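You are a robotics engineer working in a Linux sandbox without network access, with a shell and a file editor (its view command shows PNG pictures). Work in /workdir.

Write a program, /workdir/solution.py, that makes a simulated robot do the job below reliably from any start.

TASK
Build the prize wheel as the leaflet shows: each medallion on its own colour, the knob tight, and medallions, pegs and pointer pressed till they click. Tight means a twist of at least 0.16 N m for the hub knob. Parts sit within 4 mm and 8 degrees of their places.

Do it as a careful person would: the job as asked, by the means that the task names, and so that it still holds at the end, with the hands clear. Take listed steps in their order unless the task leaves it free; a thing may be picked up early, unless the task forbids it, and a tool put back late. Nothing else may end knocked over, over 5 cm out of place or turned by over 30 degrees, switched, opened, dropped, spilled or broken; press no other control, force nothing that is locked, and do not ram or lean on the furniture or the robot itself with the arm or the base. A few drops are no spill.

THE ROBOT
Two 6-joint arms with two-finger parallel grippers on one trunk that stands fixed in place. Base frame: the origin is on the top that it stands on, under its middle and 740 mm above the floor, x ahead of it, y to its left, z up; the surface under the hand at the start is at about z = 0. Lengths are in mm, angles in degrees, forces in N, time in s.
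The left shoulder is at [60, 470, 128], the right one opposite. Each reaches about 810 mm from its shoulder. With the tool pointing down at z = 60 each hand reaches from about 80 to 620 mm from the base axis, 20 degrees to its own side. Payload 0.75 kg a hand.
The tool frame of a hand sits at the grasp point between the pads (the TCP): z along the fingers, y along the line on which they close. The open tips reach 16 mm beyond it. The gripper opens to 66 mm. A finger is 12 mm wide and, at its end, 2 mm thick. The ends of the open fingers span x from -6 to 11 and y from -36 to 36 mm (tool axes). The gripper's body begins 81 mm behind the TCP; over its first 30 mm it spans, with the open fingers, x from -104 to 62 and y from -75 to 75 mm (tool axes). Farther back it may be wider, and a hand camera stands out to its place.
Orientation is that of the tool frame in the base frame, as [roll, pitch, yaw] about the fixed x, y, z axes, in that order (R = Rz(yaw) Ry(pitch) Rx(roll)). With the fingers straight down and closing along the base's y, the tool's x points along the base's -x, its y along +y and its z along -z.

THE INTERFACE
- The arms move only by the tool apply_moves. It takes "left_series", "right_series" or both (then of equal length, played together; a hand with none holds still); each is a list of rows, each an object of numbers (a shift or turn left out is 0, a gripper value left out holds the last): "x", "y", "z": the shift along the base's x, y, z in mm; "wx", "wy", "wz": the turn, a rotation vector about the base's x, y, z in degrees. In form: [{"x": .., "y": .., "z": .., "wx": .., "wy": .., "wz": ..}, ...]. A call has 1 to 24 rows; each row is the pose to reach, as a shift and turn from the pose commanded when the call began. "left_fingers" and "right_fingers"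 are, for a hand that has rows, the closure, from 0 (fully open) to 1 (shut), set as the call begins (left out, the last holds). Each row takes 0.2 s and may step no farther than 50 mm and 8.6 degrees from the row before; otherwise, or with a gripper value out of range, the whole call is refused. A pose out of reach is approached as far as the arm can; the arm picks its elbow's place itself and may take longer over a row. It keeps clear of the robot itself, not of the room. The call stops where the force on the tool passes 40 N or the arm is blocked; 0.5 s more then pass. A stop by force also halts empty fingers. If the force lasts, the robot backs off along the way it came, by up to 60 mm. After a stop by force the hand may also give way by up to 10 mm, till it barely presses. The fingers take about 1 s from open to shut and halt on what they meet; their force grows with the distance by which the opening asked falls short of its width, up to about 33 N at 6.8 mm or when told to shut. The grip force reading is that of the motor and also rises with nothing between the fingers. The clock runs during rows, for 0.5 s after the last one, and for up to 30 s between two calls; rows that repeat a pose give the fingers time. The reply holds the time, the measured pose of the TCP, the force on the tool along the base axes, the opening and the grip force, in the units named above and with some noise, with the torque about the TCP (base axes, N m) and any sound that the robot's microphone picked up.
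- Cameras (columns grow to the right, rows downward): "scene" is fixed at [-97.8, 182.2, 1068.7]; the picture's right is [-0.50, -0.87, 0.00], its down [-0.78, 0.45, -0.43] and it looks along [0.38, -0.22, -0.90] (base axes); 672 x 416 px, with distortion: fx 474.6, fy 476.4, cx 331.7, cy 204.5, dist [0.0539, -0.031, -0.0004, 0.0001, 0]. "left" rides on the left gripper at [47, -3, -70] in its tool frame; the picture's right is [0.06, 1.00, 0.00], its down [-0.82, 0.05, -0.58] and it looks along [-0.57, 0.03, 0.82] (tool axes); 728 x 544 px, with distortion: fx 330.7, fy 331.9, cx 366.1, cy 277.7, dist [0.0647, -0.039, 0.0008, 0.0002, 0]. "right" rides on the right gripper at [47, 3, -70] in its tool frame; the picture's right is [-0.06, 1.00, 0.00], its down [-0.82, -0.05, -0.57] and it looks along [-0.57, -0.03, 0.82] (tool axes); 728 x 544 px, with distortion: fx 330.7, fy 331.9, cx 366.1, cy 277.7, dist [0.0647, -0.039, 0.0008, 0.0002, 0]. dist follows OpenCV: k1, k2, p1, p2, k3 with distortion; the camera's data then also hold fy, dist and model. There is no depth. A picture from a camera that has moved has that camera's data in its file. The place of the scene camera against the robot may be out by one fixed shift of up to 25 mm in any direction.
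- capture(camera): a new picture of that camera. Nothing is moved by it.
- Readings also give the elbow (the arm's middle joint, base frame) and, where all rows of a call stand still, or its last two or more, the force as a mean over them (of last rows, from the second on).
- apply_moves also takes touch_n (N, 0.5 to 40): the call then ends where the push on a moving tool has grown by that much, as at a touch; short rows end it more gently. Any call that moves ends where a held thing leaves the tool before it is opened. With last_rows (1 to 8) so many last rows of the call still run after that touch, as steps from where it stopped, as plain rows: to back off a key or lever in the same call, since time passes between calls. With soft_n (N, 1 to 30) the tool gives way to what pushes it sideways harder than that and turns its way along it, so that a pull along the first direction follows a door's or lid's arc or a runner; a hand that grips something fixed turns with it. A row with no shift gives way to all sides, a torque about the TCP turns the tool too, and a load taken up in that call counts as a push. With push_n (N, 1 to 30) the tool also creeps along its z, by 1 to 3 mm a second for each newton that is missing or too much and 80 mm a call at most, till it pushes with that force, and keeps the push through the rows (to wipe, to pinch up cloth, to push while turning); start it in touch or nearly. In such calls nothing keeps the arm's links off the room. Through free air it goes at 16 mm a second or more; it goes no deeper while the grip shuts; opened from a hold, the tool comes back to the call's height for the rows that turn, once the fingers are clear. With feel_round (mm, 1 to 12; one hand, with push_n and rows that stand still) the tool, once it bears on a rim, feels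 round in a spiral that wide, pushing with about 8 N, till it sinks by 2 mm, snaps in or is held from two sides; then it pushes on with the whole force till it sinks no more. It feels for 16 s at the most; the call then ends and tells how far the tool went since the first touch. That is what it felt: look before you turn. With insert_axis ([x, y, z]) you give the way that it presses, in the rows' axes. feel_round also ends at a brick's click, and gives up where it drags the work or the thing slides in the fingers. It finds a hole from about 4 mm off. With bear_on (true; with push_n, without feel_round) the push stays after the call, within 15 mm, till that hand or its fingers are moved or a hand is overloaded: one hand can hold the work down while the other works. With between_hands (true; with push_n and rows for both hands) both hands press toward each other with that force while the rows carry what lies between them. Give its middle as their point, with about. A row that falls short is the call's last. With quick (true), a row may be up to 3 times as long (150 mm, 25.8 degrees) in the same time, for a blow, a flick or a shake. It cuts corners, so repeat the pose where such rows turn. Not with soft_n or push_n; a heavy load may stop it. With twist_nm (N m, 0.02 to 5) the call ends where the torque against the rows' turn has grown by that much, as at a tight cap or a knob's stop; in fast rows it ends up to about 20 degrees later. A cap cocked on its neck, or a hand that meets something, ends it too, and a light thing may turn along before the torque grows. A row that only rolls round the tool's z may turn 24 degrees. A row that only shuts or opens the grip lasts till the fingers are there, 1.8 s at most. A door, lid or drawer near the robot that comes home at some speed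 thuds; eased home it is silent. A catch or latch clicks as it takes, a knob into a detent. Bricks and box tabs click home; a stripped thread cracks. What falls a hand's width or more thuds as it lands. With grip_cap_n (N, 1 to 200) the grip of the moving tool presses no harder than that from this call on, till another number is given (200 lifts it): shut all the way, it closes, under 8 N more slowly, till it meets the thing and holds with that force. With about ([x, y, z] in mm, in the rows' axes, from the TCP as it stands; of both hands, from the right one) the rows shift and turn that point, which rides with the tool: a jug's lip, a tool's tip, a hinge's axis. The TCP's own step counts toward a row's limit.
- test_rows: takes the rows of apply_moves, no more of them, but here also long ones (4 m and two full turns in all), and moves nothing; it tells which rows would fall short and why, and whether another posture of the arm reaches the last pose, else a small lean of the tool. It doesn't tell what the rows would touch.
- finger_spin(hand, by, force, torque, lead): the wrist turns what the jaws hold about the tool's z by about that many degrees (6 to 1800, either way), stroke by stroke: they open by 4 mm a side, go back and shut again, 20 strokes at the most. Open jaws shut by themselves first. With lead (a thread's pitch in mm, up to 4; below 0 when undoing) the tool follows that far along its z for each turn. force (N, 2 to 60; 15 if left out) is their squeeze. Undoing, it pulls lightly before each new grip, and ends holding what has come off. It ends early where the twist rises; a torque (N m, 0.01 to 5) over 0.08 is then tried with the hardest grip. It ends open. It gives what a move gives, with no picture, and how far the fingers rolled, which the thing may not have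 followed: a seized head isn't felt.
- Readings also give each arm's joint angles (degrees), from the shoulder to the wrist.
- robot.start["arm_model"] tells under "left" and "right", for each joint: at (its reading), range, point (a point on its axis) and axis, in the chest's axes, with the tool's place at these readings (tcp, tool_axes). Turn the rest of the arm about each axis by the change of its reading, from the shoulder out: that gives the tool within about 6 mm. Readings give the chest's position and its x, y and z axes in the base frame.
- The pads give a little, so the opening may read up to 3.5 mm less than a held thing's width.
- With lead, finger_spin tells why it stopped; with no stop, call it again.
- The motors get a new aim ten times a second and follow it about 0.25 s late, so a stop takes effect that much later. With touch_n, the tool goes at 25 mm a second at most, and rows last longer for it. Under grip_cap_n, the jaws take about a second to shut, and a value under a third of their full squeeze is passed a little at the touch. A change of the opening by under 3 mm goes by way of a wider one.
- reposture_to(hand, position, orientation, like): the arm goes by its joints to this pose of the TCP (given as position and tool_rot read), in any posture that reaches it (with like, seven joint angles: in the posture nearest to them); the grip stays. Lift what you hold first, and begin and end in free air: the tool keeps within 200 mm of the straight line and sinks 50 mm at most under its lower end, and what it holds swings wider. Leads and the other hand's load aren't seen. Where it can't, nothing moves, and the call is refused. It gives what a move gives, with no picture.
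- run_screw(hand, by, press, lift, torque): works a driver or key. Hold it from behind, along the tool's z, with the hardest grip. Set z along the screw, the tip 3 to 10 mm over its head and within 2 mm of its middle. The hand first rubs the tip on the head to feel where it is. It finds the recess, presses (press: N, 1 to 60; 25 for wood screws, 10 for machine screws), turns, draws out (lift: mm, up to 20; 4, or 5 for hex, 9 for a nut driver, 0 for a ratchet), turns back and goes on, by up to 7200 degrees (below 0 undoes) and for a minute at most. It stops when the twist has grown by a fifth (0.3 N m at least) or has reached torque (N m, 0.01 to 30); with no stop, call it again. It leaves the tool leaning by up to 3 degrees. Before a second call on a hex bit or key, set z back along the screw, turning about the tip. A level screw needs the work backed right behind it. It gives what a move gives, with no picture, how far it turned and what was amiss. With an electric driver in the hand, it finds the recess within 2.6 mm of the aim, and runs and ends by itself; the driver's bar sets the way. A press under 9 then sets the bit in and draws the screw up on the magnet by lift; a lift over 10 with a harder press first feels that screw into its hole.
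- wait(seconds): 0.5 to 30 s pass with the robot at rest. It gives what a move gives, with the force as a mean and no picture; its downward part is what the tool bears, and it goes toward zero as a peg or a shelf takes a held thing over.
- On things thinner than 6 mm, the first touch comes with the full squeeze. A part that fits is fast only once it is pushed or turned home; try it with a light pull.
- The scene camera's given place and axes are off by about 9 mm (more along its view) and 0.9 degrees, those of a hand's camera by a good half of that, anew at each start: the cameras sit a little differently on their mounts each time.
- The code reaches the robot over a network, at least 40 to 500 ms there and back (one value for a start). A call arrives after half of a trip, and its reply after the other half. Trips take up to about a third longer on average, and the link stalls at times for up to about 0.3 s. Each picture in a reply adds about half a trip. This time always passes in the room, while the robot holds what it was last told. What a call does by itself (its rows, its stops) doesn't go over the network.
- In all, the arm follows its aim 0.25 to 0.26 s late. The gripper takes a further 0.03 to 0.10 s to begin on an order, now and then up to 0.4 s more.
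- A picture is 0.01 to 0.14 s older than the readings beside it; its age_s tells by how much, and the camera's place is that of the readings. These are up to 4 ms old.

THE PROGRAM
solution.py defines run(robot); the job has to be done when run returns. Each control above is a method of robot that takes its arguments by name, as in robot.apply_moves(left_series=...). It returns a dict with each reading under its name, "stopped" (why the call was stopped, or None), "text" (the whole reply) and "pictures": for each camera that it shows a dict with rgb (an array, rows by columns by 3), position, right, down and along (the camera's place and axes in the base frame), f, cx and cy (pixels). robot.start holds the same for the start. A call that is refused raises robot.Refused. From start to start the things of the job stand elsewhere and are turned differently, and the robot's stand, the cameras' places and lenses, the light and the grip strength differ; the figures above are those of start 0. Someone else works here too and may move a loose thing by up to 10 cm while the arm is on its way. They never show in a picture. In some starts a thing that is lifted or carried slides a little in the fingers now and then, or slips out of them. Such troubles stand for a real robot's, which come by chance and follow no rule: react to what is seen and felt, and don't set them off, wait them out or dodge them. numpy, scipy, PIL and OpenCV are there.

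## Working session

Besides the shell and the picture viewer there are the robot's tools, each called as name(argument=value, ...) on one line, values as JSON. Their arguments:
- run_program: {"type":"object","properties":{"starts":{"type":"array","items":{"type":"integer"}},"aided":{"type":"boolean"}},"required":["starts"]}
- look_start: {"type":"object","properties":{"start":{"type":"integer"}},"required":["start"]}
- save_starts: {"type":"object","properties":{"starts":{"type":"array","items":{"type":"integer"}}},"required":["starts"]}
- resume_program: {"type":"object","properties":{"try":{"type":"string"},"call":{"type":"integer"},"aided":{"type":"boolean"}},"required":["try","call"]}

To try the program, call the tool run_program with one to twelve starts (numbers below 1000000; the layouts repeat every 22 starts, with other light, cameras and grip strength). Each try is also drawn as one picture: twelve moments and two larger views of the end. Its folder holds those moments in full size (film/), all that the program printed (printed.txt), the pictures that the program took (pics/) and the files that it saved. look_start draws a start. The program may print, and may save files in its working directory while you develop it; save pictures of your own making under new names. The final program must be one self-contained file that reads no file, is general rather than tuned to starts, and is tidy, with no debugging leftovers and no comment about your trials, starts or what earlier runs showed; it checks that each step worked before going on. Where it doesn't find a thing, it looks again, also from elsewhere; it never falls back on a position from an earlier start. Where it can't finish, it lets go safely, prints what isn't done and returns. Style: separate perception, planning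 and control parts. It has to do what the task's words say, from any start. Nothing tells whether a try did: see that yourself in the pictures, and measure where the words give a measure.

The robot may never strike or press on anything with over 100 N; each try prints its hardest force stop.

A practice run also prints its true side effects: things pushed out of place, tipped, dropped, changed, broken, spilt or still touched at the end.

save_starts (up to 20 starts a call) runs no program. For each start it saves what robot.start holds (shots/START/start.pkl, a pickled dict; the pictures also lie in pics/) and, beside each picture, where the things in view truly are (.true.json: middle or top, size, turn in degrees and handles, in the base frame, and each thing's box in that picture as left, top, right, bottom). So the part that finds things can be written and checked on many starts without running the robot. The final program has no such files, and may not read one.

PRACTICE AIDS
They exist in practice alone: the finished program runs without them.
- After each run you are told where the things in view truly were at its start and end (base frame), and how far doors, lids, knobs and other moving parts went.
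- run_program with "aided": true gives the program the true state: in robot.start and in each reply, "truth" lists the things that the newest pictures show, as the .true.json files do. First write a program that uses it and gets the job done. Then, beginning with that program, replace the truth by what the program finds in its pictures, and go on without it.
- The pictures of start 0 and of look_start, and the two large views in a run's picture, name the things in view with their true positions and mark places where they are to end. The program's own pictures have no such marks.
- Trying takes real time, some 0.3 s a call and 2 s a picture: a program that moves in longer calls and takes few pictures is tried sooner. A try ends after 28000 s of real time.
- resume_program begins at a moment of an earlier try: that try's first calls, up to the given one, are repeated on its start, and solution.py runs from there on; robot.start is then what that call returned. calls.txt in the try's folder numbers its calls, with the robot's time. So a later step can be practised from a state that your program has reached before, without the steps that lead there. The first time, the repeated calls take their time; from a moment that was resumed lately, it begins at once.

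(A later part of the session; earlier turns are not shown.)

```bash
cd /workdir && cat src/i_job.py
```

```text
# =============================================================================================
# Control, second part: the job.
# =============================================================================================

class Job:
    PATIENCE = 12  # setbacks that are borne for one part
    TIGHT = .2  # N m beyond the twist of the freely running knob
    THREAD = 1.3  # mm that the knob sinks in one turn

    def __init__(self, robot):
        self.robot, self.seeds = robot, itertools.count()
        self.arms = [Arm(robot, "left"), Arm(robot, "right")]
        self.bench = self.scene = self.hold = None

    # ----- Getting about -----

    def travel(self, arm, joints, **options):
        """Takes an arm to a posture, with the other one out of its way."""
        for other in self.arms:
            if other is not arm and joints is not arm.rest:
                self.park(other)
        if self.hold and self.hold.arm is arm:
            arm.travel(joints, self.bench.space([self.hold.part]), self.hold.load)
            self.check_hold()
        else:
            arm.travel(joints, self.bench.space(), **options)

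    def park(self, *arms):
        for arm in arms:
            if not arm.parked:
                self.travel(arm, arm.rest)

    def reach(self, arm, tool, **options):
        self.travel(arm, arm.posture(tool), **options)
        arm.settle(tool)

    def check_hold(self):
        if not self.hold.firm:
            raise Setback(f"the {self.hold.part.shape.name} is not in the hand")

    # ----- Looking -----

    def look(self, arm):
        view = arm.look()
        if self.hold and self.hold.arm is arm:
            self.check_hold()
            self.hold.sight(arm.mask(view) if self.hold.part.shape is WHEEL else view)
        return arm.mask(view)

    def overview(self):
        view = View(self.robot.capture(camera="scene")["pictures"]["scene"])
        view.rig = self.scene = self.scene or SceneRig(view)
        view.pose = self.scene.camera(None)
        trace("look", None, view)  # DEV
        return view

    def visit(self, arm, postures):
        """Pictures from each of the postures."""
        for joints in tour(arm.joints, postures):
            self.reach(arm, arm.linkage.tool(joints), opening=WIDE_OPEN)
            yield arm.look()

    def sweep(self, area, on_top):
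        """Each arm with its pictures of its share of an area; of the base too if `on_top`."""
        space, cells = self.bench.space(), self.bench.floor(area.cells(25).reshape(-1, 3))
        cells = cells[(space.distance(cells + 75 * UP) > 15) & ((cells[:, 2] < 5) | on_top)] + 10 * UP
        nearer = np.argmin(length(cells[:, None] - self.bench.shoulders), 1)
        for index, arm in sorted(enumerate(self.arms), key=lambda pair: pair[1].parked):
            if np.mean(nearer == index) > .12:
                for view in self.visit(arm, cover(arm.rig, cells[nearer == index], space, next(self.seeds))):
                    yield arm, view

    def orient(self):
        """Calibrates the cameras and arms on the large things, and finds the small parts."""
        def learn(arm, view):
            if arm not in seated and calibration.sight_fingers(view, arm.opening):
                seated.append(arm)
            views.append(arm.mask(view))
            for mark in sorted(marks, key=lambda mark: length(mark.frame[:3, 3] - view.eye)):
                if length(mark.frame[:3, 3] - view.eye) < 520:
                    calibration.sight(view, mark)
            for thing, mark in zip(bench.large, marks):
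                bench.move(thing, mark.frame)

        calibration, seated, views, self.scene = Calibration(), [], [], None
        for arm in self.arms:
            arm.follow(joint_line(arm.linkage, arm.joints, arm.rest))
            arm.rig = calibration.add(HandRig(arm.linkage, arm.rig.given))
        marks = calibration.begin(self.overview())
        bench = self.bench = Bench([Thing(mark.shape, mark.guess) for mark in marks],
                                   np.array([arm.linkage.shoulder for arm in self.arms]))
        for arm, beside in zip(self.arms, (bench.wheel, bench.tray)):
            for distances, count in (((340, 400), 1), ((200, 300), 3)):
                postures = [joints for thing in (beside, bench.base) for joints in vantages(
                    arm.rig, [thing.frame[:3, 3]], bench.space(), distances, count, next(self.seeds))]
                for view in self.visit(arm, postures):
                    learn(arm, view)
        for arm, view in self.sweep(bench.scatter, False):
            learn(arm, view)
        for view in views:
            view.pose = view.rig.camera(view.joints)
        if self.review():
            raise Setback("something was moved during the calibration")
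        bench.take_stock(views, bench.scatter)

    def review(self):
        """Checks from above that the large things lie where they did. Tells if one was moved."""
        self.park(*self.arms)
        return self.bench.review(self.overview())

    def survey(self, area):
        self.bench.take_stock([arm.mask(view) for arm, view in self.sweep(area, True)], area)

    def find(self, seats):
        """The part to fit next, looked for ever more widely if none is known."""
        def rank(part):
            way = min(length(seat.frame[:3, 3] - part.middle) for seat in seats if seat.kind is part.shape)
            return part.score < .55, part.frame[2, 2] < .9, way

        for area in (self.bench.scatter, Area(np.array([280, 0, 0]), 360, 620), None):
            parts = [part for part in self.bench.parts if any(seat.kind is part.shape for seat in seats)]
            if parts:
                return min(parts, key=rank)
            if area:
                self.survey(area)
        raise Setback(f"no {seats[0].kind.name} is to be seen")

    def miss(self, part, spot):
        """Looks for a part that is not where it should be."""
        if part is self.bench.wheel:
            part.frame = level(self.bench.floor(spot[None])[0], heading(part.frame[:, 0]))
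        else:
            self.bench.candidates.remove(part)
        if part.score > .5:
            self.review()
            if part is not self.bench.wheel:
                self.survey(Area(spot, 135, 135))

    # ----- Handling -----

    def pick(self, part, grasp):
        arm, kind = grasp.arm, part.shape
        self.reach(arm, shifted(grasp.tool, UP * HOVER), opening=grasp.opening)
        floor = np.r_[part.middle[:2], carry(part.frame, kind.corners)[:, 2].min()]
        estimate, planned = examined(self.look(arm), part, floor), replace(part)
        if not estimate:
            self.miss(part, part.middle)
            raise Setback(f"the {kind.name} is not where it was seen")
        for attempt in range(3):
            part.frame = estimate.frame
            goal = brought(grasp.tool, planned.frame, part.frame, kind)
            if length(part.middle - planned.middle) > 7 or length(gap(goal, grasp.tool)[3:]) > 14:
                raise Setback(f"the {kind.name} lies otherwise than it seemed to")
            standoff = max(5.5 - lowest(grasp.tool, grasp.opening) + floor[2], 0)
            poised = shifted(goal, UP * standoff)
            if attempt and length((arm.tip - carry(poised, GRIP)) * [1, 1, .6]) < 1.2:
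                break
            if not attempt:
                arm.glide(shifted(poised, 2 * UP), 9)
            arm.settle(poised, .9)
            estimate = estimate.loosened(arm.tool, WOBBLE).refined(self.look(arm), kind)
            trace("closer", part, estimate)  # DEV
            if estimate.share < .15:
                raise Setback(f"the {kind.name} is not between the fingers")
        if arm.tip[2] > carry(goal, GRIP)[2] + 1:
            arm.sink(arm.tip[2] - carry(goal, GRIP)[2], 1.5, 3)
        arm.grip()
        self.hold = Hold(part, grasp, inverse(arm.tool) @ estimate.frame)
        self.check_hold()
        arm.rise(HOVER)
        self.check_hold()

    def set_down(self, leg):
        """Sets the held part on a free spot."""
        hold, arm = self.hold, self.hold.arm
        self.reach(arm, shifted(leg.give.tool, UP * HOVER))
        self.look(arm)
        goal = hold.bringing(leg.give.tool, leg.stop.frame)
        arm.glide(arm.over(goal, STANDOFF + 2), 9)
        arm.settle(arm.over(goal, STANDOFF), 2)
        arm.sink(arm.tip[2] - carry(goal, GRIP)[2] + 2.5, 1, STANDOFF - 3)
        self.let_go(leg.give.opening)

    def let_go(self, opening):
        hold, arm = self.hold, self.hold.arm
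        self.check_hold()
        hold.part.frame, self.hold = arm.tool @ hold.frame, None
        arm.release(opening)
        arm.rise(HOVER)

    def sight_seat(self, leg):
        """Goes to the lookout over a seat and returns the seat's estimate."""
        seat, arm = leg.stop.seat, leg.give.arm
        self.reach(arm, lookout(leg.give.tool, seat))
        target = seat.sighted(self.look(arm), seat.expected())
        if not target.share:
            self.review()
            raise Setback(f"the seat of the {seat.kind.name} is not where it was")
        self.bench.move(seat.holder, target.frame @ inverse(seat.place))
        return target

    def line_up(self, leg, target, bias):
        """Poises the held part over its seat. Returns the seat's estimate and the tool's pose
        with the part home."""
        seat, hold, arm = leg.stop.seat, self.hold, self.hold.arm
        for attempt in range(4):
            home = hold.bringing(leg.give.tool, shifted(target.frame, bias))
            poised = arm.over(shifted(home, UP * seat.entry), seat.lead + STANDOFF)
            way = carry(poised, hold.frame[:3, 3]) - carry(arm.tool, hold.frame[:3, 3])
            trace("line_up", hold, target, way)  # DEV
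            if attempt == 3 or length(way * [1, 1, .25]) < .9 and length(gap(poised, arm.tool)[3:]) < 3:
                return target, home
            if length(way) > 6 or length(gap(poised, arm.tool)[3:]) > 3:
                arm.glide(shifted(poised, 3 * UP), 10)
            arm.settle(poised, .6, hold.frame[:3, 3])
            target = seat.sighted(self.look(arm), target)

    def insert(self, leg, target):
        """Fits the held part in its seat."""
        seat, part, arm = leg.stop.seat, self.hold.part, self.hold.arm
        for attempt, aside in enumerate((0, 0, 1.3, -1.3)):
            target, home = self.line_up(leg, target, unit(arm.tool[:3, 0] * [1, 1, 0]) * aside)
            height = carry(home, GRIP)[2]
            finish = self.press if seat.clicks else self.screw if seat.kind is KNOB else self.slide
            if finish(arm, seat, home, arm.tip[2] - height - seat.entry, attempt):
                self.let_go(leg.give.opening)
                if not seat.clicks and seat.kind is not KNOB:
                    self.confirm(arm, part, target)
                return self.bench.fill(seat, part)
            arm.relax()
            arm.rise(height + seat.entry + seat.lead + STANDOFF + 10 - arm.tip[2])
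            arm.settle(arm.tool)
            target = seat.sighted(self.look(arm), target.loosened(seat.holder.frame, 1.5, 1.5, .1, .1, .1, 2))
        raise Setback(f"the {seat.kind.name} does not go in")

    @staticmethod
    def press(arm, seat, home, air, attempt):
        """Presses a part till it clicks; harder only once it has begun to go in."""
        left = arm.sink(air + seat.entry + 6, 12 + 2 * attempt, air - 2)
        if not arm.clicked and 2 < left < 9:
            arm.sink(left, 22)
        return arm.clicked

    @staticmethod
    def slide(arm, seat, home, air, attempt):
        """Starts a part gently on its pin and, if it goes on, lowers it all the way."""
        if arm.sink(air + 8, 3 + attempt, air - seat.lead - 2) > 3:
            return False
        arm.glide(shifted(home, 4 * UP), 5)
        arm.sink(max(arm.tip[2] - carry(home, GRIP)[2], 0) + 1.5, 2.5)
        return True

    def screw(self, arm, seat, home, air, attempt):
        """Starts the knob on its thread and turns it, stroke by stroke, till it is tight."""
        if arm.sink(air + 5, 2.5, air - 2) < 1:
            return False
        running, turned_by = [], 0
        for stroke in range(12):
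            while arm.readings[5] < 145:
                begun = arm.readings[5]
                if not arm.twist(min(155 - begun, 108), 6, twist_nm=self.TIGHT):
                    running.append(arm.torque)
                elif not stroke:
                    return False
                else:
                    arm.twist(12, 1)
                    if arm.torque - np.median(running) > self.TIGHT:
                        print(f"knob twisted with {arm.torque - np.median(running):.2f} N m")
                        return True
                turned_by += arm.readings[5] - begun
            if not stroke and arm.sink(-9, 2.5) < 3:
                return False
            arm.release(2 * KNOB.radius + 16)
            anew = arm.posture(shifted(home, UP * max(seat.entry - self.THREAD * turned_by / 360, 0)))
            anew[5] = -152
            arm.follow(joint_line(arm.linkage, arm.joints, anew))
            arm.settle(arm.linkage.tool(anew), .8)
            arm.grip()
            self.check_hold()
        raise Setback("the knob does not get tight")

    def confirm(self, arm, part, target):
        """Makes sure with a picture that a part lies on its seat."""
        turn = heading(part.frame[:, 0]) - heading(target.frame[:, 0])
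        guess = target.at(level((0, 0, 0), turn)).loosened(target.frame, 2, 2, 2, 1, 1, 3)
        seen = guess.refined(self.look(arm), part.shape, 10)
        trace("confirm", part, seen, guess)  # DEV
        if seen.share < .25:
            self.miss(part, part.middle)
            raise Setback(f"the {part.shape.name} does not lie on its seat")
        if part is self.bench.wheel:
            part.frame = level([*seen.frame[:2, 3], 34], heading(seen.frame[:, 0]))

    def turn_wheel(self, aim, tolerance):
        """Turns the wheel to a heading by a medallion, with the open fingers as a fork."""
        def remaining(arm=None):
            if arm:
                seat = self.bench.handles[0]
                target = seat.sighted(self.look(arm), seat.expected())
                if not target.share:
                    self.review()
                    raise Setback("the wheel is not where it was")
                self.bench.move(wheel, target.frame @ inverse(seat.place))
            return wrap(aim - heading(wheel.frame[:, 0]))

        wheel = self.bench.wheel
        if abs(remaining()) > tolerance:
            free = [arm for arm in self.arms if not self.hold or arm is not self.hold.arm]
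            turn = remaining()
            arm, place = fork(self.bench, free, turn)
            self.reach(arm, shifted(wheel.frame @ place, UP * HOVER), opening=FORK)
            turn += wrap(remaining(arm) - turn) + 2.5 * np.sign(turn)
            arm.glide(shifted(wheel.frame @ place, 2 * UP), 9)
            arm.settle(wheel.frame @ place, 2)
            arm.follow([arm.posture(wheel.frame @ level((0, 0, 0), angle) @ place)
                        for angle in np.linspace(0, turn, int(abs(turn) / 6) + 4)], opening=31)
            arm.release(FORK)
            arm.rise(HOVER)
            if abs(remaining(arm)) > tolerance:
                raise Setback("the wheel did not follow the fingers")

    # ----- The sequence -----

    def carry_on(self, part, seats, setbacks):
        """Brings a part one leg nearer to a seat, or into it."""
        leg, turn = Planner(self.bench, self.arms, part, seats, self.hold, setbacks).next_leg()
        trace("leg", part, leg, turn)  # DEV
        if turn:
            return self.turn_wheel(heading(self.bench.wheel.frame[:, 0]) + turn, min(abs(turn) / 2, 12))
        target = None
        if part.shape is WHEEL and leg.stop.seat:  # the wheel in the hand hides the axle
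            target = leg.stop.seat.expected() if self.hold else self.sight_seat(leg)
        if not self.hold:
            self.pick(part, leg.take)
        if leg.stop.seat:
            self.insert(leg, target or self.sight_seat(leg))
        else:
            self.set_down(leg)

    def recover(self):
        """Brings the hands clear after a setback, and looks for a part that has got away."""
        lost = self.hold if self.hold and not self.hold.firm else None
        if lost:
            self.hold, spot = None, lost.arm.tip
            lost.arm.release(max(lost.grasp.opening, lost.arm.opening + 8))
        for arm in self.arms:
            height = 100 + (self.hold.part.shape.pinch if self.hold else 0)
            if arm.tip[2] < height:
                arm.relax()
                arm.rise(height - arm.tip[2])
        if lost:
            self.miss(lost.part, spot)

    def persist(self, action):
        """Repeats an action, which is told the number of setbacks so far, till it says it is done."""
        setbacks = troubled = 0
        for _ in range(2 * self.PATIENCE):
            try:
                if troubled:
                    self.recover()
                troubled = False
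                if action(setbacks):
                    return
            except (Setback, self.robot.Refused) as setback:
                print("setback:", setback)
                trace("setback", setback)  # DEV
                setbacks, troubled = setbacks + 1, True
                if setbacks == self.PATIENCE:
                    break
        raise Setback("too many setbacks")

    def fit_one(self, seats):
        """Fills one of the seats."""
        def advance(setbacks):
            nonlocal part
            if part not in self.bench.candidates or setbacks % 4 == 3 and not self.hold:
                part = self.find(seats)
            self.carry_on(part, [seat for seat in seats if seat.kind is part.shape], setbacks)
            return any(seat.filled for seat in seats)

        part = None
        self.persist(advance)

    def build(self):
        if not self.bench:  # DEV
            self.persist(lambda setbacks: self.orient() or True)
        for step in self.bench.steps:
            while empty := [seat for seat in step if not seat.filled]:
                trace("checkpoint", self, empty)  # DEV
                self.fit_one(empty)
            if step[0].kind is PEG:
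                self.persist(lambda setbacks: self.turn_wheel(
                    heading(self.bench.base.frame[:, 0]), 3 + setbacks / 2) or True)
        self.park(*self.arms)
```

```bash
cd /workdir && cat src/f_bench.py src/e_parts.py
```

```text
# =============================================================================================
# Perception, fourth part: what is known about the bench and about the part in the hand.
# =============================================================================================

class Setback(Exception):
    """A step did not go as planned."""


class Space:
    """The table and the obstacles on it, given as pairs of a frame and its blocks."""

    def __init__(self, groups):
        rows = [(inverse(frame @ block.frame @ pose(UP * block.height / 2))[:3],
                 (block.half_x, block.half_y, block.height / 2), block.corner)
                for frame, blocks in groups for block in blocks]
        self.frames, self.halves, self.corners = map(np.float32, zip(*rows))

    def distance(self, points, stretch=1):
        """From each point to the nearest obstacle, negative inside, with heights stretched."""
        beyond = np.abs(self.frames[..., :3] @ np.float32(points).T + self.frames[..., 3:])
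        x, y, z = (beyond - self.halves[..., None]).transpose(1, 0, 2)
        corner = self.corners[:, None]
        aside = self.joined(x + corner, y + corner) - corner
        return np.minimum(self.joined(aside, z * stretch).min(0), points[:, 2] * stretch)

    @staticmethod
    def joined(a, b):
        return np.where(np.minimum(a, b) > 0, np.sqrt(a * a + b * b), np.maximum(a, b))

    def clearance(self, tool, body, stretch=1):
        """The least distance to a body on the tool, given as rows of point and radius."""
        return np.min(self.distance(carry(tool, body[:, :3]), stretch) - body[:, 3])


@dataclass(eq=False)
class Seat:
    """The place of a part on its holder, the base or the wheel."""
    kind: Kind
    holder: Thing
    place: np.ndarray
    entry: float  # how far above its place the part begins to fit closely
    guides: list  # shapes on the holder, with their places, that show where the seat is
    lead: float = 0.0  # how far a thinner tip stands out above the entry
    lean: float = 20.0  # the hand's best lean
    clicks: bool = False
    filled: bool = False

    @property
    def frame(self):
        return self.holder.frame @ self.place

    def expected(self):
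        turn = 3 if isinstance(self.holder.shape, Wheel) else 1
        return Estimate(self.holder.frame, variances(3, 3, 1.5, .5, .5, turn)).at(self.place)

    def sighted(self, view, estimate):
        """An estimate of the seat with what a picture adds; its share is 0 if that is nothing."""
        holder = replace(estimate, share=0).loosened(view.pose, WOBBLE).at(inverse(self.place))
        fit = recognise(view, self.holder.shape, holder.frame, holder.covariance)
        holder = holder.updated(fit) if fit else holder
        for shape, place in self.guides:
            guide = holder.at(place).loosened(holder.frame @ place, .5, .5, .3, .1, .1, .1)
            if in_sight(view, shape, guide.frame) > 60:
                guide = guide.refined(view, shape, 10)
                trace("guide", shape, view, guide, holder.at(place))  # DEV
                holder = guide.at(inverse(place)) if guide.share > .35 else holder
        return holder.at(self.place)


class Bench:
    """The large things, the loose parts, and the seats in the leaflet's steps."""

    def __init__(self, things, shoulders):
        self.base, self.tray, self.wheel, self.wheel_tray, self.leaflet = self.large = things
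        self.shoulders, self.candidates = shoulders, [self.wheel]
        self.robot = [drum((0, 0, 0), 48, 130), drum((0, 0, 0), 35, 600)]
        for foot in shoulders * [1, 1, 0]:
            self.robot += [drum(foot, 108, 22), drum(foot, 72, 160)]
        self.unseen = [Block(np.eye(4), 900, 900, SPACER.height)]  # till the parts are found
        axle, sockets = (AXLE, AXLE_AT), [pose(top - 8 * UP) for top in WHEEL.sockets]
        self.steps = [
            [Seat(BEARING, self.base, AXLE_AT, 42, [axle], lead=10)],
            [Seat(WHEEL, self.base, shifted(AXLE_AT, 12 * UP), 30, [(BEARING, AXLE_AT), axle],
                  lead=10, lean=0)],
            [Seat(KNOB, self.wheel, pose(33 * UP), 7, [], lean=0)],
            [Seat(kind, self.wheel, pose(top - 7 * UP), 7, [], clicks=True)
             for kind, top in zip(MEDALLIONS, WHEEL.rings)],
            [Seat(PEG, self.wheel, place, 8, [(SOCKET, place)], clicks=True) for place in sockets],
            [Seat(SPACER, self.base, POST_AT, 68, [(POST, POST_AT)], lead=1)],
            [Seat(POINTER, self.base, POST_AT @ level(58 * UP, 180), 10, [(SPACER, POST_AT)],
                  lead=1, lean=10, clicks=True)]]
        self.seats = sum(self.steps, [])

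    @property
    def mounted(self):
        return self.steps[1][0].filled

    @property
    def handles(self):
        """The fitted medallions, by which the wheel can be turned."""
        return [seat for seat in self.seats if seat.filled and seat.kind in MEDALLIONS]

    @property
    def parts(self):
        """Of each kind, the likeliest candidates: as many as are still to be fitted."""
        wanted = [seat.kind for seat in self.seats if not seat.filled]
        ranked = sorted(self.candidates, key=lambda part: -part.score)
        return [part for kind in dict.fromkeys(wanted)
                for part in [part for part in ranked if part.shape is kind][:wanted.count(kind)]]

    @property
    def scatter(self):
        """The area about the parts tray and the base, in which the parts are looked for first."""
        return Area(self.tray.frame[:3, 3] + [-10, 80, 0], 290, 390)

    def space(self, without=()):
        things = [thing for thing in dict.fromkeys(self.large + self.parts) if thing not in without]
        return Space([(np.eye(4), self.robot + self.unseen)]
                     + [(thing.frame, thing.shape.blocks) for thing in things]
                     + [(seat.frame, seat.kind.blocks) for seat in self.seats
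                        if seat.filled and seat.kind is not WHEEL])

    def floor(self, points):
        """The points moved up or down to the surface on which a part would rest there."""
        heights = np.zeros(len(points))
        for plate in (self.tray, self.wheel_tray, self.base):
            local = np.abs(carry(inverse(plate.frame), points))
            heights[np.all(local[:, :2] < plate.shape.size[:2], 1)] = plate.shape.floor
        if self.mounted:
            hub = self.wheel.frame[:3, 3]
            heights[length((points - hub)[:, :2]) < WHEEL.RADIUS] = hub[2] + 8
        return np.c_[points[:, :2], heights]

    def move(self, thing, frame):
        """Notes where a large thing lies; the base and the wheel on it move together."""
        frame = level([*frame[:2, 3], thing.frame[2, 3]], heading(frame[:, 0]))
        if self.mounted and thing is self.base:
            self.wheel.frame = frame @ inverse(thing.frame) @ self.wheel.frame
        if self.mounted and thing is self.wheel:
            self.base.frame = shifted(self.base.frame, gap(frame, thing.frame)[:3])
        thing.frame = frame

    def review(self, view):
        """Follows the large things in the scene camera's picture. Tells if one was moved."""
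        moved = False
        for thing in self.large:
            near, far = (recognise(view, thing.shape, thing.frame, variances(way, way, 1, .1, .1, turn))
                         for way, turn in ((2, 1), (50, 60 if thing is self.wheel else 15)))
            if far and far.matched > 1.3 * (near.matched if near else 0):
                change = gap(far.frame, thing.frame)
                moved |= length(change[:2]) + abs(change[5]) > 8
                self.move(thing, far.frame)
        return moved

    def fill(self, seat, part):
        seat.filled = True
        self.candidates.remove(part)
        if seat.holder is self.wheel:
            self.wheel.shape = Wheel([(carry(other.place, UP * other.kind.height), other.kind.radius + 1)
                                      for other in self.seats
                                      if other.filled and other.holder is self.wheel])

    def take_stock(self, views, area):
        """Puts what the pictures show in an area in place of the candidates there."""
        wanted, self.unseen = {seat.kind for seat in self.seats if not seat.filled}, []
        space = self.space([part for part in self.candidates if part is not self.wheel])
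        cells = area.cells(4)
        cells = self.floor(cells.reshape(-1, 3)).reshape(cells.shape)
        found = list(detect(views, [kind for kind in KINDS if kind in wanted], cells, space))
        for part in self.candidates:
            shown = sum(visible(view, part.middle[None], space)[0] for view in views)
            if part is self.wheel or shown < 2 or not area.holds(part.middle):
                found.append(part)
        self.candidates = distinct(found)


@dataclass
class Area:
    """A rectangle of the table."""
    middle: np.ndarray
    half_x: float
    half_y: float

    def cells(self, pitch):
        xs, ys = (np.arange(-half, half + 1, pitch) for half in (self.half_x, self.half_y))
        return (grid(xs, ys) + [*self.middle[:2], 0]).reshape(len(xs), len(ys), 3)

    def holds(self, point):
        return np.all(np.abs(point - self.middle)[:2] + 10 < (self.half_x, self.half_y))


def examined(view, part, floor):
    """A close look at a part that rests on a spot of the floor: its estimate, or None."""
    if part.shape is WHEEL:
        guess = Estimate(part.frame, variances(4, 4, 2, .7, .7, 4))
        fit = recognise(view, WHEEL, guess.frame, guess.covariance)
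        return fit and guess.updated(fit)
    score, frame = identify([view], part.shape, floor, 10)
    tilt = 1 if abs(frame[2, 2]) > .9 else 7
    guess = Estimate(frame, np.eye(6) / 100).loosened(
        pose(carry(frame, UP * part.shape.height / 2)), 1.5, 1.5, 1.2, tilt, tilt, 7)
    estimate = guess.refined(view, part.shape, 10)
    trace("examined", part, view, score, estimate)  # DEV
    return estimate if score > .35 and score + estimate.share > .85 else None


class Hold:
    """How a part sits in the fingers: its pose in the tool frame."""

    SEATED = (.8, .3, .8, .7, 3, 2)
    SLIPPED = (4, .3, 4, 1, 12, 6)

    def __init__(self, part, grasp, frame):
        self.part, self.grasp, self.arm = part, grasp, grasp.arm
        axis, pinched = frame[:3, 2], carry(frame, UP * part.shape.pinch)
        clamped = turned(frame, swing(axis, axis * [1, 0, 1]), pinched)
        self.guess = self.frame = shifted(clamped, pinched * [0, -1, 0])

    @property
    def firm(self):
        return -4.5 < self.arm.opening - 2 * self.part.shape.radius < 2

    @property
    def load(self):
        corners = carry(self.frame, self.part.shape.corners[::3])
        return np.c_[corners, np.zeros(len(corners))]

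    def bringing(self, tool, target):
        """The pose near `tool` in which the hand has the part at a target."""
        return brought(tool, tool @ self.frame, target, self.part.shape)

    def sight(self, view):
        """Measures the part in a picture, then hides it there."""
        tool, kind = self.arm.tool, self.part.shape
        guess = Estimate(tool @ self.guess, np.eye(6) / 100)
        seated, slipped = (guess.loosened(tool @ pose(GRIP), doubt).refined(view, kind, count)
                           for doubt, count in ((self.SEATED, 4), (self.SLIPPED, 16)))
        trace("hold", self, view, seated, slipped)  # DEV
        self.frame = inverse(tool) @ seated.frame
        if slipped.share > seated.share + .1:
            self.guess = self.frame = inverse(tool) @ slipped.frame
        eye = carry(inverse(tool @ self.frame), view.eye)
        for corners, _ in kind.solids:
            outline = silhouette(corners, eye, unit(corners.mean(0) - eye), 40)[0]
            view.hide(carry(tool @ self.frame, outline), 2)


# =============================================================================================
# Perception, third part: finding the small parts.
# =============================================================================================

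def resting(kind, middle, yaw, tilt):
    """The pose of a part that stands (tilt 0), lies (90) or is upside down (180) on a spot."""
    rise = kind.radius if tilt == 90 else kind.height / 2
    return level(middle + UP * rise, yaw) @ pose(axes=rot([0, tilt, 0])) @ pose(-UP * kind.height / 2)


def match(view, kind, frame, shifts):
    """How well a picture shows a part at a pose after each shift, from 0 to 1.

    The part's colour has to fill its outline, and to end there in an edge on every side."""
    eye, middle = carry(inverse(frame), view.eye), carry(frame, UP * kind.height / 2)
    moves = (view.project(middle + shifts) - view.project(middle))[:, None]
    scores, sides = [], []
    for rows, (corners, colour) in zip(kind.outlines(eye, 2.5), kind.solids):
        if rows.shape[1]:
            pixels, normals, _ = view.across(carry(frame, rows[0]), *(rows[1:] @ frame[:3, :3].T))
            normals *= max(view.focal[0] / length(eye) / 1.4, 1)
            core = (pixels + view.project(carry(frame, corners.mean(0)))) / 2
            inner, outer = (tone(sample(view.rgb, pixels + d * normals + moves)) for d in (-2, 1))
            inside, outside = (sample(view.likeness[colour], places + moves) / np.float32(255)
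                               for places in (core, pixels + 3 * normals))
            scores.append([np.minimum(length(inner - outer) / .18, 1) * (1 - .6 * outside), inside])
            sides.append(np.maximum(unit(normals) @ spokes(8)[:, :2].T, 0) ** 4 + 1e-3)
    (edge, inside), sides = np.dstack(scores), np.vstack(sides)
    return np.prod(edge @ sides / sides.sum(0), 1) ** (1 / 8) * np.minimum(.25 + inside.mean(1), 1)


def locate(views, kind, frame, reach):
    """The best score over several pictures, and the pose for it, within `reach` on the level."""
    steps = np.arange(-reach, reach + .1, 1.25)
    shifts, scores = grid(steps, steps), []
    for view in views:
        score = match(view, kind, frame, shifts).reshape(len(steps), -1)
        scores.append((.2 * score + .8 * maximum_filter(score, 3)).ravel())
    scores = np.sum(scores, 0) / (len(views) + .2)
    return scores.max(), shifted(frame, shifts[scores.argmax()])


def visible(view, points, space):
    """Which points a picture shows from near enough, with nothing large in the way."""
    sights = view.eye - points
    seen = view.shows(view.project(points)) & (length(sights) < 400) & (unit(sights)[:, 2] > .45)
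    for way in (6, 16, 32, 60, 100):
        seen[seen] = space.distance((points + unit(sights) * way)[seen]) > 0
    return seen


def identify(views, kind, spot, reach=7.5):
    """The best score and pose for a part near a spot on the floor, however it rests there."""
    found = []
    for tilts, weight in (((0,), 1), ((90, 180), .9)):
        for tilt in tilts:
            for yaw in range(0, 360, 15 if tilt == 90 or kind is POINTER else 360):
                score, frame = locate(views, kind, resting(kind, spot, yaw, tilt), reach)
                found.append((score * weight, frame))
        best = max(found, key=lambda option: option[0])
        if not .15 < best[0] < .7 or kind in (POINTER, BEARING):
            break
    return best


def blobs(views, kind, cells, seen):
    """The cells of a 4 mm map above which a patch of a part's colour stands out, best first."""
    points, strength = cells.reshape(-1, 3), 0
    for rise in (min(kind.radius, .6 * kind.height), .7 * kind.height):
        total = np.zeros(len(points))
        for view, shown in zip(views, seen):
            pixels = view.project(points[shown] + UP * rise)
            total[shown] += sample(view.likeness[kind.solids[0][1]], pixels)
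        layer = (total / (np.sum(seen, 0) + .3) / 255).reshape(cells.shape[:2])
        for size in (.8, 1.6, 3.2):
            strength = np.maximum(strength, gaussian_filter(layer, size) - gaussian_filter(layer, 4 * size))
    peaks = (strength == maximum_filter(strength, 5)) & (strength > .2)
    return cells[peaks][np.argsort(-strength[peaks])]


@dataclass(eq=False)
class Thing:
    """Something on the table, with the score of its detection."""
    shape: object
    frame: np.ndarray
    score: float = 1.0

    @property
    def middle(self):
        return carry(self.frame, UP * self.shape.height / 2)


def detect(views, kinds, cells, space):
    """Whatever looks like one of the parts on a map of the floor."""
    seen = [visible(view, cells.reshape(-1, 3) + 9 * UP, space) for view in views]
    for kind in kinds:
        for spot in blobs(views, kind, cells, seen)[:30 if kind is PEG else 14]:
            around = spot + lathe((kind.radius, 8), (kind.radius, kind.height))[::4]
            useful = sorted((view for view in views if visible(view, around, space).mean() > .8),
                            key=lambda view: length(view.eye - spot))[:4]
            if useful:
                score, frame = identify(useful, kind, spot)
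                if score > .33 and space.distance(carry(frame, kind.corners) + 3 * UP).min() > -3:
                    yield Thing(kind, frame, score)


def distinct(things):
    """The things, best first, without those that overlap a better one."""
    kept = []
    for thing in sorted(things, key=lambda thing: -thing.score):
        if all(length((thing.middle - other.middle)[:2]) > .9 * (thing.shape.radius + other.shape.radius)
               for other in kept):
            kept.append(thing)
    return kept
```

```bash
cd /workdir && cat src/g_planning.py dev/hook.py dev/lg.sh
```

```text
# =============================================================================================
# Planning, first part: paths and viewpoints.
# =============================================================================================

@lru_cache
def hand_body(opening):
    """Balls that stand for the fingers, the gripper with its cameras, and the wrist."""
    balls = []
    for back in (0, 4, 9, 15, 22, 30, 40, 52, 68):
        half, inner = 5 + .366 * min(back, 60), opening / 2 + .1 * back
        outer = opening / 2 + 2 + .455 * min(back, 60)
        section = [(x * half, inner) for x in (-1, -.5, 0, .5, 1)]
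        section += [(x * (5 + .2 * back), outer) for x in (-1, 0, 1)]
        balls += [(PAD + x, y * side, TIP - back, back / 20) for x, y in section for side in (1, -1)]
    balls += [(*p, 7) for p in grid((-35, -10, 15), np.linspace(-72, 72, 7), -84)]
    balls += [(*p, 7) for p in grid((38, 59), np.linspace(-72, 72, 7), -84)]
    balls += [(*p, 7) for p in grid((-101, -70), (-25, 0, 25), -84)]
    balls += [(*p, 7) for p in grid((-101, 59), (-40, 0, 40), -125)]
    return np.array(balls + [(47, 0, -72, 14), (0, 0, -150, 45), (0, 0, -200, 50)])


def line(start, goal, stride, turn=5.0):
    """Evenly spaced poses on the straight way from one pose to another."""
    way = gap(goal, start)
    count = int(np.ceil(max(length(way[:3]) / stride, length(way[3:]) / turn, 1)))
    return [pose(start[:3, 3] + way[:3] * share, rot(way[3:] * share) @ start[:3, :3])
            for share in np.arange(1, count + 1) / count]


def joint_line(linkage, start, goal, stride=42.0, turn=7.0):
    speeds = np.array([linkage.jacobian(joints) @ (goal - start)
                       for joints in np.linspace(start, goal, 3)])
    count = max(length(speeds[:, :3]).max() / stride, length(speeds[:, 3:]).max() / turn,
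                np.abs(goal - start).max() / (1.7 * turn), 1)
    return list(np.linspace(start, goal, int(np.ceil(count)) + 1)[1:])


def raised(linkage, joints, height):
    """The joints with the tool at least so high, drawn back where the arm is too short."""
    tool = linkage.tool(joints)
    rise = max(height - tool[2, 3], 0)
    upright = linkage.solve(shifted(tool, UP * rise), 4)
    if upright is not None and np.abs(upright - joints).max() < 45:
        return upright
    return joints - np.array([0, 1, .3, 0, 0, 0]) * rise / 11


def route(linkage, start, goal, space, body):
    """A path of joint angles that passes over the obstacles, no higher than it must."""
    def through(stops, *pace):
        return [joints for a, b in zip(stops, stops[1:]) if np.abs(a - b).max() > 1e-3
                for joints in joint_line(linkage, a, b, *pace)] or [goal]

    def spare(joints):
        tool = linkage.tool(joints)
        wanted = min(22, *(room - 2 + .2 * length(tool[:3, 3] - end) for end, room in ends))
        return space.clearance(tool, body) - wanted

    ends = [(tool[:3, 3], space.clearance(tool, body)) for tool in map(linkage.tool, (start, goal))]
    options = []
    for height in (0, 80, 110, 150, 200, 260):
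        stops = [start, raised(linkage, start, height), raised(linkage, goal, height), goal]
        folded = np.r_[(start[0] + goal[0]) / 2, REST[1:5], (start[5] + goal[5]) / 2]
        for stops in [stops] + [stops[:2] + [folded] + stops[2:]] * (height > 150):
            options.append((min(map(spare, through(stops, 18))), through(stops)))
            if options[-1][0] >= 0:
                return options[-1][1]
    return max(options, key=lambda option: option[0])[1]


def shortfall(value, wanted, scale):
    return (max(wanted - value, 0) / scale) ** 2


def strain(linkage, tool):
    """How awkward a pose is: forearm rolled, hand spun far, wrist or elbow nearly straight, or
    the hand close to its own shoulder."""
    joints = linkage.solve(tool, 6)
    if joints is None or joints[4] < 12:
        return np.inf
    hand = carry(tool, hand_body(40)[::3, :3]) - linkage.shoulder
    room = np.min(length(hand[:, :2]) + np.maximum(hand[:, 2] - 60, 0))
    return ((joints[3] / 120) ** 2 + (joints[5] / 350) ** 2 + shortfall(joints[4], 30, 20)
            + shortfall(joints[2], 45, 30) + shortfall(room, 118, 14))


def vantages(rig, targets, space, distances, count, seed):
    """Random postures, well clear of everything, from which the camera sees some target."""
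    chance, body, found = np.random.default_rng(seed), hand_body(WIDE_OPEN), []
    sight = rig.mount[:3, :3] @ unit(np.array([0, -.38, 1]))
    for target in chance.choice(targets, 8 * count):
        yaw = heading(target - rig.linkage.shoulder)
        axes = (hand_axes(yaw, chance.uniform(-22, 28)) @ rot([chance.normal(0, 8), 0, 0])
                @ rot([0, 0, chance.normal(0, 45)]))
        reach = rig.mount[:3, 3] + sight * chance.uniform(*distances)
        tool = pose(target - axes @ reach, axes)
        wrist = carry(tool, [0, 0, -rig.linkage.hand]) - rig.linkage.shoulder
        if length(wrist[:2]) > 160 and strain(rig.linkage, tool) < .35 and space.clearance(tool, body) > 45:
            found.append(rig.linkage.solve(tool))
        if len(found) == count:
            break
    return found


def in_picture(camera, points):
    """Which points a hand camera at this pose has in view, past its open fingers."""
    x, y, depth = carry(inverse(camera), points).T
    x, y = np.abs(x) / np.maximum(depth, 1), y / np.maximum(depth, 1)
    return (y > -.68) & (y < .45) & np.where(y < -.3, x < .9, x < .3 + .25 * y)


def cover(rig, cells, space, seed):
    """Few postures whose pictures show each cell of the table twice, from near and apart."""
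    postures = vantages(rig, cells, space, (200, 290), 250, seed)
    cameras = [rig.linkage.tool(joints) @ rig.mount for joints in postures]
    sights = np.array([camera[:3, 3] - cells for camera in cameras]).reshape(-1, len(cells), 3)
    useful = (length(sights) < 350) & (unit(sights)[..., 2] > .55)
    useful &= np.array([in_picture(camera, cells) for camera in cameras], bool).reshape(useful.shape)
    needed, chosen = np.full(len(cells), 2), []
    while postures and np.max(useful @ needed) > len(cells) / 60:
        best = np.argmax(useful @ needed)
        chosen.append(postures[best])
        needed = np.maximum(needed - useful[best], 0)
        useful &= ~(useful[best] & (np.sum(unit(sights) * unit(sights[best]), -1) > .96))
    return chosen


def tour(start, postures):
    """The postures in an order that keeps the ways short."""
    left = list(postures)
    while left:
        start = left.pop(int(np.argmin([length(joints - start) for joints in left])))
        yield start


# =============================================================================================
# Planning, second part: grasps, and the way of a part to its seat.
# =============================================================================================

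HOVER = 45  # how far above a grasp the hand first looks at the part
STANDOFF = 7  # how far above a seat's entry a part is lined up
FORK = 42  # the opening with which the fingers pass over a medallion


@dataclass
class Grasp:
    """A pose of a hand at a part. Grasps with the same key hold the part alike."""
    cost: float
    arm: object
    key: tuple
    tool: np.ndarray
    opening: float


def brought(tool, frame, target, kind):
    """Where a tool goes when its part goes from a frame to a target; round parts aren't spun."""
    if kind is POINTER:
        return target @ inverse(frame) @ tool
    tilted = turned(tool, swing(frame[:3, 2], target[:3, 2]), frame[:3, 3])
    return shifted(tilted, target[:3, 3] - frame[:3, 3])


def lookout(tool, seat):
    """The pose from which the camera sees a seat past the part that `tool` would set in it."""
    above = shifted(tool, UP * (seat.entry + seat.lead + STANDOFF))
    return above @ pose((seat.kind.radius + 12) * np.array([-.5, 0, -1.3]))


def lowest(tool, opening):
    return carry(tool, hand_body(round(opening))[:16, :3])[:, 2].min()


def crowding(tool, kind, space):
    """The cost of the neighbours' nearness to a hand at a part, and the opening that suits."""
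    options = []
    for spare in (22, 13, 7):
        opening = round(min(2 * kind.radius + spare, WIDE_OPEN))
        room = space.clearance(tool, hand_body(opening), 4)
        options.append((shortfall(spare, 22, 25) + shortfall(room, 6, 4), opening))
        if room > 5.9:
            break
    return min(options)


class Stop:
    """A pose in which a part rests or is seated, with the best grasp of each key there."""

    ATTITUDES = [(pitch, spin, hand_axes(spin, pitch))
                 for pitch in range(-180, 180, 10) for spin in range(0, 360, 15)]

    def __init__(self, planner, frame, seat=None):
        self.frame, self.seat, self.grasps = frame, seat, {}
        self.onward = 0 if seat else np.inf
        kind = planner.kind
        for cost, arm, key, tool in sorted(self.reachable(planner), key=lambda option: option[0]):
            limit = self.grasps[key].cost if key in self.grasps else 6
            if cost < limit:
                above = lookout(tool, seat) if seat else shifted(tool, UP * HOVER)
                crowded, opening = crowding(tool, kind, planner.space)
                cost += crowded + strain(arm.linkage, above) / 2
                if cost < limit:
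                    self.grasps[key] = Grasp(cost, arm, key, tool, opening)

    def reachable(self, planner):
        kind, seat = planner.kind, self.seat
        floor = carry(self.frame, kind.corners)[:, 2].min()
        for pitch, spin, axes in self.ATTITUDES:
            _, roll, steepness = -self.frame[2, :3] @ axes
            if steepness < .6 or abs(roll) > .52 or seat and kind is KNOB and pitch:
                continue
            tool = self.frame @ pose(UP * kind.pinch, axes) @ pose(-GRIP * [kind is not KNOB, 1, 1])
            tool = shifted(tool, UP * max(floor + 1.5 - lowest(tool, 2 * kind.radius + 7), 0))
            cost = 3 * roll ** 2 + (((pitch - seat.lean) / 45) ** 2 if seat else 1.5 * (1 - steepness))
            if kind is POINTER:
                cost += (wrap(spin - 180) / 400) ** 2
            for arm in planner.arms:
                total = cost + strain(arm.linkage, tool) / 2 + planner.whim(arm, pitch, spin)
                if total < np.inf and seat and kind is KNOB:
                    total += shortfall(-arm.linkage.solve(tool)[5], 140, 60)
                yield total, arm, (arm.side, pitch, spin * (kind is POINTER)), tool


@dataclass
class Leg:
    """One carry of a part: how it is taken, and how and where it is set down."""
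    cost: float
    take: Grasp = None
    give: Grasp = None
    stop: Stop = None


class Planner:
    """Finds a part's way to a seat. Where no one grasp suits both ends, the part is set down
    between, to be grasped anew or by the other hand. After setbacks it tries other grasps."""

    def __init__(self, bench, arms, part, seats, hold, setbacks):
        self.bench, self.arms, self.part, self.seats = bench, arms, part, seats
        self.kind, self.space = part.shape, bench.space([part])
        self.whims = np.random.default_rng(setbacks).uniform(0, .25 * min(setbacks, 6), (2, 60))
        self.start = {hold.grasp.key: hold.grasp} if hold else Stop(self, part.frame).grasps
        self.detour = (3.5 if self.kind is PEG else 1.3) - (.7 * setbacks if hold else 0)

    def whim(self, arm, pitch, spin):
        return self.whims[self.arms.index(arm), [pitch // 10 + 18, spin // 15 + 36]].sum()

    @staticmethod
    def cheapest(grasps, stops):
        legs = (Leg(take.cost + stop.grasps[key].cost + stop.onward, take, stop.grasps[key], stop)
                for stop in stops for key, take in grasps.items() if key in stop.grasps)
        return min(legs, key=lambda leg: leg.cost, default=Leg(np.inf))

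    def goals(self):
        """The seats as stops, each with the turn of the wheel that it needs first."""
        wheel = self.bench.wheel
        present = wheel.frame
        goals = {Stop(self, seat.frame, seat): 0 for seat in self.seats}
        if self.bench.handles and self.seats[0].holder is wheel:
            for shoulder in self.bench.shoulders:
                facing = heading(carry(inverse(present), shoulder))
                turn, seat = min(((wrap(facing - heading(seat.place[:, 3])), seat) for seat in self.seats),
                                 key=lambda option: abs(option[0]))
                wheel.frame = present @ level((0, 0, 0), turn)
                self.space = self.bench.space([self.part])
                stop = Stop(self, seat.frame, seat)
                goals[stop], stop.onward = turn, .4
        wheel.frame = present
        self.space = self.bench.space([self.part])
        return goals

    def spots(self):
        """Free and level spots: one handy for each arm, and two for both."""
        spots = self.bench.floor(grid(range(110, 500, 15), range(-450, 260, 15)))
        spots = spots[(spots[:, 2] < 5) | (spots[:, 2] < 25) & (self.kind is not PEG)]
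        room = np.zeros(len(spots))
        for radius in range(0, 65, 5):
            free = room == radius
            ring = (spots[free, None] + spokes(16) * radius + 4 * UP).reshape(-1, 3)
            even = np.abs(self.space.distance(ring) - 4) < 1 + 99 * (radius > self.kind.radius + 12)
            room[free] += 5 * even.reshape(-1, 16).all(1)
        cramped = np.maximum(self.kind.radius + 40 - room, 0) ** 2 / 2
        reaches = length((spots[:, None] - self.bench.shoulders)[..., :2]).T
        aims = [*np.abs(reaches - 430), *(np.max(reaches.T + bias, 1) for bias in ((40, 0), (0, 40)))]
        return spots[sorted({np.argmin(aim + cramped) for aim in aims})]

    def stages(self):
        poses = [(yaw, 0) for yaw in range(0, 360, 45 if self.kind is POINTER else 360)]
        if self.part.frame[2, 2] < .7:
            poses += [(yaw, 90) for yaw in range(0, 360, 30)]
        return [Stop(self, resting(self.kind, spot, *attitude))
                for spot in self.spots() for attitude in poses]

    def next_leg(self):
        """The first carry of the cheapest way, and the turn of the wheel that it needs first."""
        goals = self.goals()
        leg = self.cheapest(self.start, goals)
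        if leg.cost > self.detour + .2:
            stages = self.stages()
            for stage in stages * 3:
                stage.onward = max(self.detour, .1) + self.cheapest(stage.grasps, [*goals, *stages]).cost
            leg = self.cheapest(self.start, stages if self.detour < 0 else [*goals, *stages])
        if leg.cost == np.inf:
            raise Setback(f"no hand can take the {self.kind.name} to its seat")
        return leg, goals.get(leg.stop, 0)


def fork(bench, arms, turn):
    """An arm, and the pose in the wheel's frame in which its open fingers straddle a medallion
    and can lead it through a turn."""
    options = []
    for arm, seat, spin, lean in itertools.product(arms, bench.handles, (0, 180), (0, 20)):
        axes = hand_axes(heading(seat.place[:, 3]) + spin, lean)
        place = seat.place @ pose(18 * UP, axes) @ pose(-GRIP)
        tools = [bench.wheel.frame @ level(UP * rise, angle) @ place
                 for rise in (0, HOVER) for angle in np.linspace(0, turn + 8 * np.sign(turn), 9)]
        cost = max(strain(arm.linkage, tool) for tool in tools)
        if cost < 3 and np.ptp([arm.linkage.solve(tool)[5] for tool in tools]) < 250:
            options.append((cost + .3 * (spin == 0), arm, place))
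    if not options:
        raise Setback("no hand can turn the wheel")
    return min(options, key=lambda option: option[0])[1:]

# ---------------- DEV ----------------
import pickle, time, os, traceback, resource
np.set_printoptions(suppress=True,precision=2,linewidth=220)
VIEWS=[]; FITS=[]; T0=time.time(); LOGF=None
def log(*a):
    global LOGF
    LOGF=LOGF or open('log.txt','w'); print(*a,file=LOGF,flush=True)
def r1(x): return str(np.round(np.asarray(x,float),1).tolist()).replace(',','')
STD=('clock','left_','right_','chest','left joints','right joints')
class Halt(BaseException): pass
class Spy:
    def __init__(s,robot): s.r=robot; s.start=robot.start; s.Refused=robot.Refused; s.n=0; s.truth=robot.start.get('truth'); s.t=0; s.all=list(s.truth or []); s.start0={k:v for k,v in robot.start.items() if k!='pictures'}; s.clock=0
    def __getattr__(s,k):
        def f(**a):
            if os.path.exists('/workdir/HALT'): raise Halt()
            t=time.time(); s.n+=1; r=getattr(s.r,k)(**a); s.t+=time.time()-t
            if r.get('truth'): s.truth=r['truth']
            if k=='capture': s.pic=r['pictures'][a['camera']]; log(f'#{s.n} capture',a['camera']); return r
            side=a.get('hand') or ('left' if 'left_series' in a else 'right'); s.clock=r.get('clock',s.clock)
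            o={x[-7:]:(np.round(y,2).tolist() if not isinstance(y,str) else y) for x,y in a.items() if 'series' not in x}
            ex=[l for l in r['text'].split('\n') if l and not l.startswith(STD)]
            if side+'_position' in r: log(f'#{s.n}',side[0],len(a.get(side+'_series',[])),o or '','t',r['clock'],r1(r[side+'_position']),'f',r1(r[side+'_wrist_force']),'tq',r[side+'_torque'][2],'op',r[side+'_opening'],ex or '')
            else: log(f'#{s.n}',k,r['text'])
            return r
        return f
def true_of(kind,frame):
    c=carry(frame,UP*kind.height/2+[20*(kind is POINTER),0,0]); L=[t for t in SPY.truth or [] if t['name'].endswith(kind.name)]
    if not L: return ''
    t=min(L,key=lambda t:length(t['centre']-c)); return 'ERR %s tilt %d/%d'%(r1(c-t['centre']),np.degrees(np.arccos(np.clip(frame[2,2],-1,1))),t['tilt'])
def keep(tag,kind,est): FITS.append((SPY.n,tag,kind.name,est.frame,est.share))
def trace(tag,*a):
    if tag=='sight': sh,g,f,d=a; log('   sight',type(sh).__name__,'doubt %.1f m %.0f sh %.2f'%(d,f.matched,f.share),r1(gap(f.frame,g)))
    elif tag=='fingers': log('   fingers %.2f'%a[1].share)
    elif tag=='follow': arm,q=a; log('      miss',r1(gap(arm.tool,arm.linkage.tool(q))[:3]),'q',q.round(0))
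    elif tag=='play': pass
    elif tag=='look':
        arm,v=a; v.n=SPY.n; VIEWS.append(dict(n=SPY.n,pic={k:x for k,x in SPY.pic.items() if k!='rgb'},side=arm and arm.side,joints=v.joints,opening=arm and arm.opening,pose=v.pose,mount=arm and arm.rig.mount,truth=SPY.truth))
    elif tag=='guide': k,v,g,p=a; keep(tag,k,g); log('   guide',k.name,'%.2f'%g.share,r1(gap(g.frame,p.frame)[:3]))
    elif tag=='examined': p,v,sc,e=a; keep(tag,p.shape,e); log('  EXAM %.2f %.2f'%(sc,e.share),r1(gap(e.frame,p.frame)),true_of(p.shape,e.frame))
    elif tag=='closer': p,e=a; keep(tag,p.shape,e); log('  CLOSER %.2f'%e.share,r1(gap(e.frame,p.frame)),true_of(p.shape,e.frame))
    elif tag=='confirm': p,e,g=a; keep(tag,p.shape,e); log('  CONFIRM %.2f'%e.share,r1(gap(e.frame,g.frame)),true_of(p.shape,e.frame))
    elif tag=='hold':
        h,v,s1,s2=a; k=h.part.shape; keep('seated',k,s1); keep('slipped',k,s2); I=inverse(h.arm.tool); FITS.append((SPY.n,'guess',k.name,h.arm.tool@h.guess,0))
        log('  HOLD %.2f'%s1.share,r1(gap(I@s1.frame,h.guess)[:5]),'%.2f'%s2.share,r1(gap(I@s2.frame,h.guess)[:5]),true_of(k,s1.frame))
    elif tag=='line_up': h,t,w=a; log('  LINE way',r1(w),'target',r1(t.frame[:3,3]),'sh %.2f'%t.share)
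    elif tag=='leg':
        p,l,t=a; log('LEG #%d'%SPY.n,p.shape.name,r1(p.middle),'up %.1f cost %.1f'%(p.frame[2,2],l.cost),l.take.key,'op',l.take.opening,l.give.opening,'seat' if l.stop.seat else 'stage %.1f'%l.stop.frame[2,2],r1(l.stop.frame[:3,3]),'turn %.0f'%t)
    elif tag=='checkpoint':
        checkpoint(a[0],a[1][0].kind.name)
        if a[1][0].kind is BEARING:
            for p in a[0].bench.candidates: log('  PART',p.shape.name,'%.2f'%p.score,r1(p.middle),'up %.1f'%p.frame[2,2],'' if p in a[0].bench.parts else 'spare')
        if UNTIL and UNTIL(a[0]): raise Halt()
    elif tag=='setback':
        log('SETBACK #%d'%SPY.n,a[0]); SB.append(SPY.n); print('   at',SPY.n)
        if len(SB)>=MAXSB: raise Halt()
    elif tag=='sink': log('      sink left %.1f push %.1f'%a)
    elif tag=='settle': log('      settle',r1(a[0]))
    else: log('  ',tag,*a)
RESUME=None; UNTIL=None; SB=[]; MAXSB=12
class _P(pickle.Pickler):
    def persistent_id(s,o):
        if isinstance(o,Spy): return 'SPY'
        return s.names.get(id(o))
class _U(pickle.Unpickler):
    def persistent_load(s,n): return eval(n,globals())
def checkpoint(job,name=''):
    G=globals(); me=Job.__module__
    with open(f'ck{SPY.n}.pkl','wb') as f:
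        p=_P(f); p.names={id(v):k for k,v in G.items() if k not in('job','SPY') and ((isinstance(v,type) or callable(v)) and getattr(v,'__module__',0)==me or type(v).__module__==me)}
        for i,m in enumerate(MEDALLIONS): p.names[id(m)]=f'MEDALLIONS[{i}]'
        p.dump((job,SPY.all,SPY.start0))
    log('CHECKPOINT',SPY.n,name,'real %.0f cpu %.0f'%(time.time()-T0,time.process_time()))
def main(job): job.build()
def run(robot):
    global SPY,job
    SPY=Spy(robot); job=None
    try:
        if RESUME:
            job,SPY.all,SPY.start0=_U(open('/workdir/runs/%s/ck%d.pkl'%RESUME[:2],'rb')).load(); SPY.n=RESUME[-1]
        else: job=Job(SPY)
        main(job); print('DONE')
    except Halt: print('HALTED')
    except Exception: log(traceback.format_exc()); print(traceback.format_exc()[-700:])
    finally:
        print('calls',SPY.n,'real %.0f robot %.0f cpu %.0f mem %d'%(time.time()-T0,SPY.t,time.process_time(),resource.getrusage(0).ru_maxrss/1000))
        checkpoint(job,'end')
        pickle.dump(dict(views=VIEWS,fits=FITS,start=SPY.start0,rigs={a.side:(a.rig.given,a.rig.values) for a in job.arms},marks={}),open('log.pkl','wb'))
#!/bin/sh
# lg.sh run from to [grep -v patterns]
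f=$(ls -d /workdir/runs/$1* | head -1)/log.txt
awk -v a=$2 -v b=$3 '/^#[0-9]/{n=substr($1,2)+0} n>=a&&n<=b' $f | grep -v -E "capture|${4:-xxxx}" | sed -e 's/  */ /g; s/\[ /[/g; s/\.0\]/]/g; s/\.0 / /g; s/\. / /g' | tr '\n' '~' | sed 's/~ \(settle\|miss\|sink\)/ \1/g' | tr '~' '\n' | cut -c1-260
```

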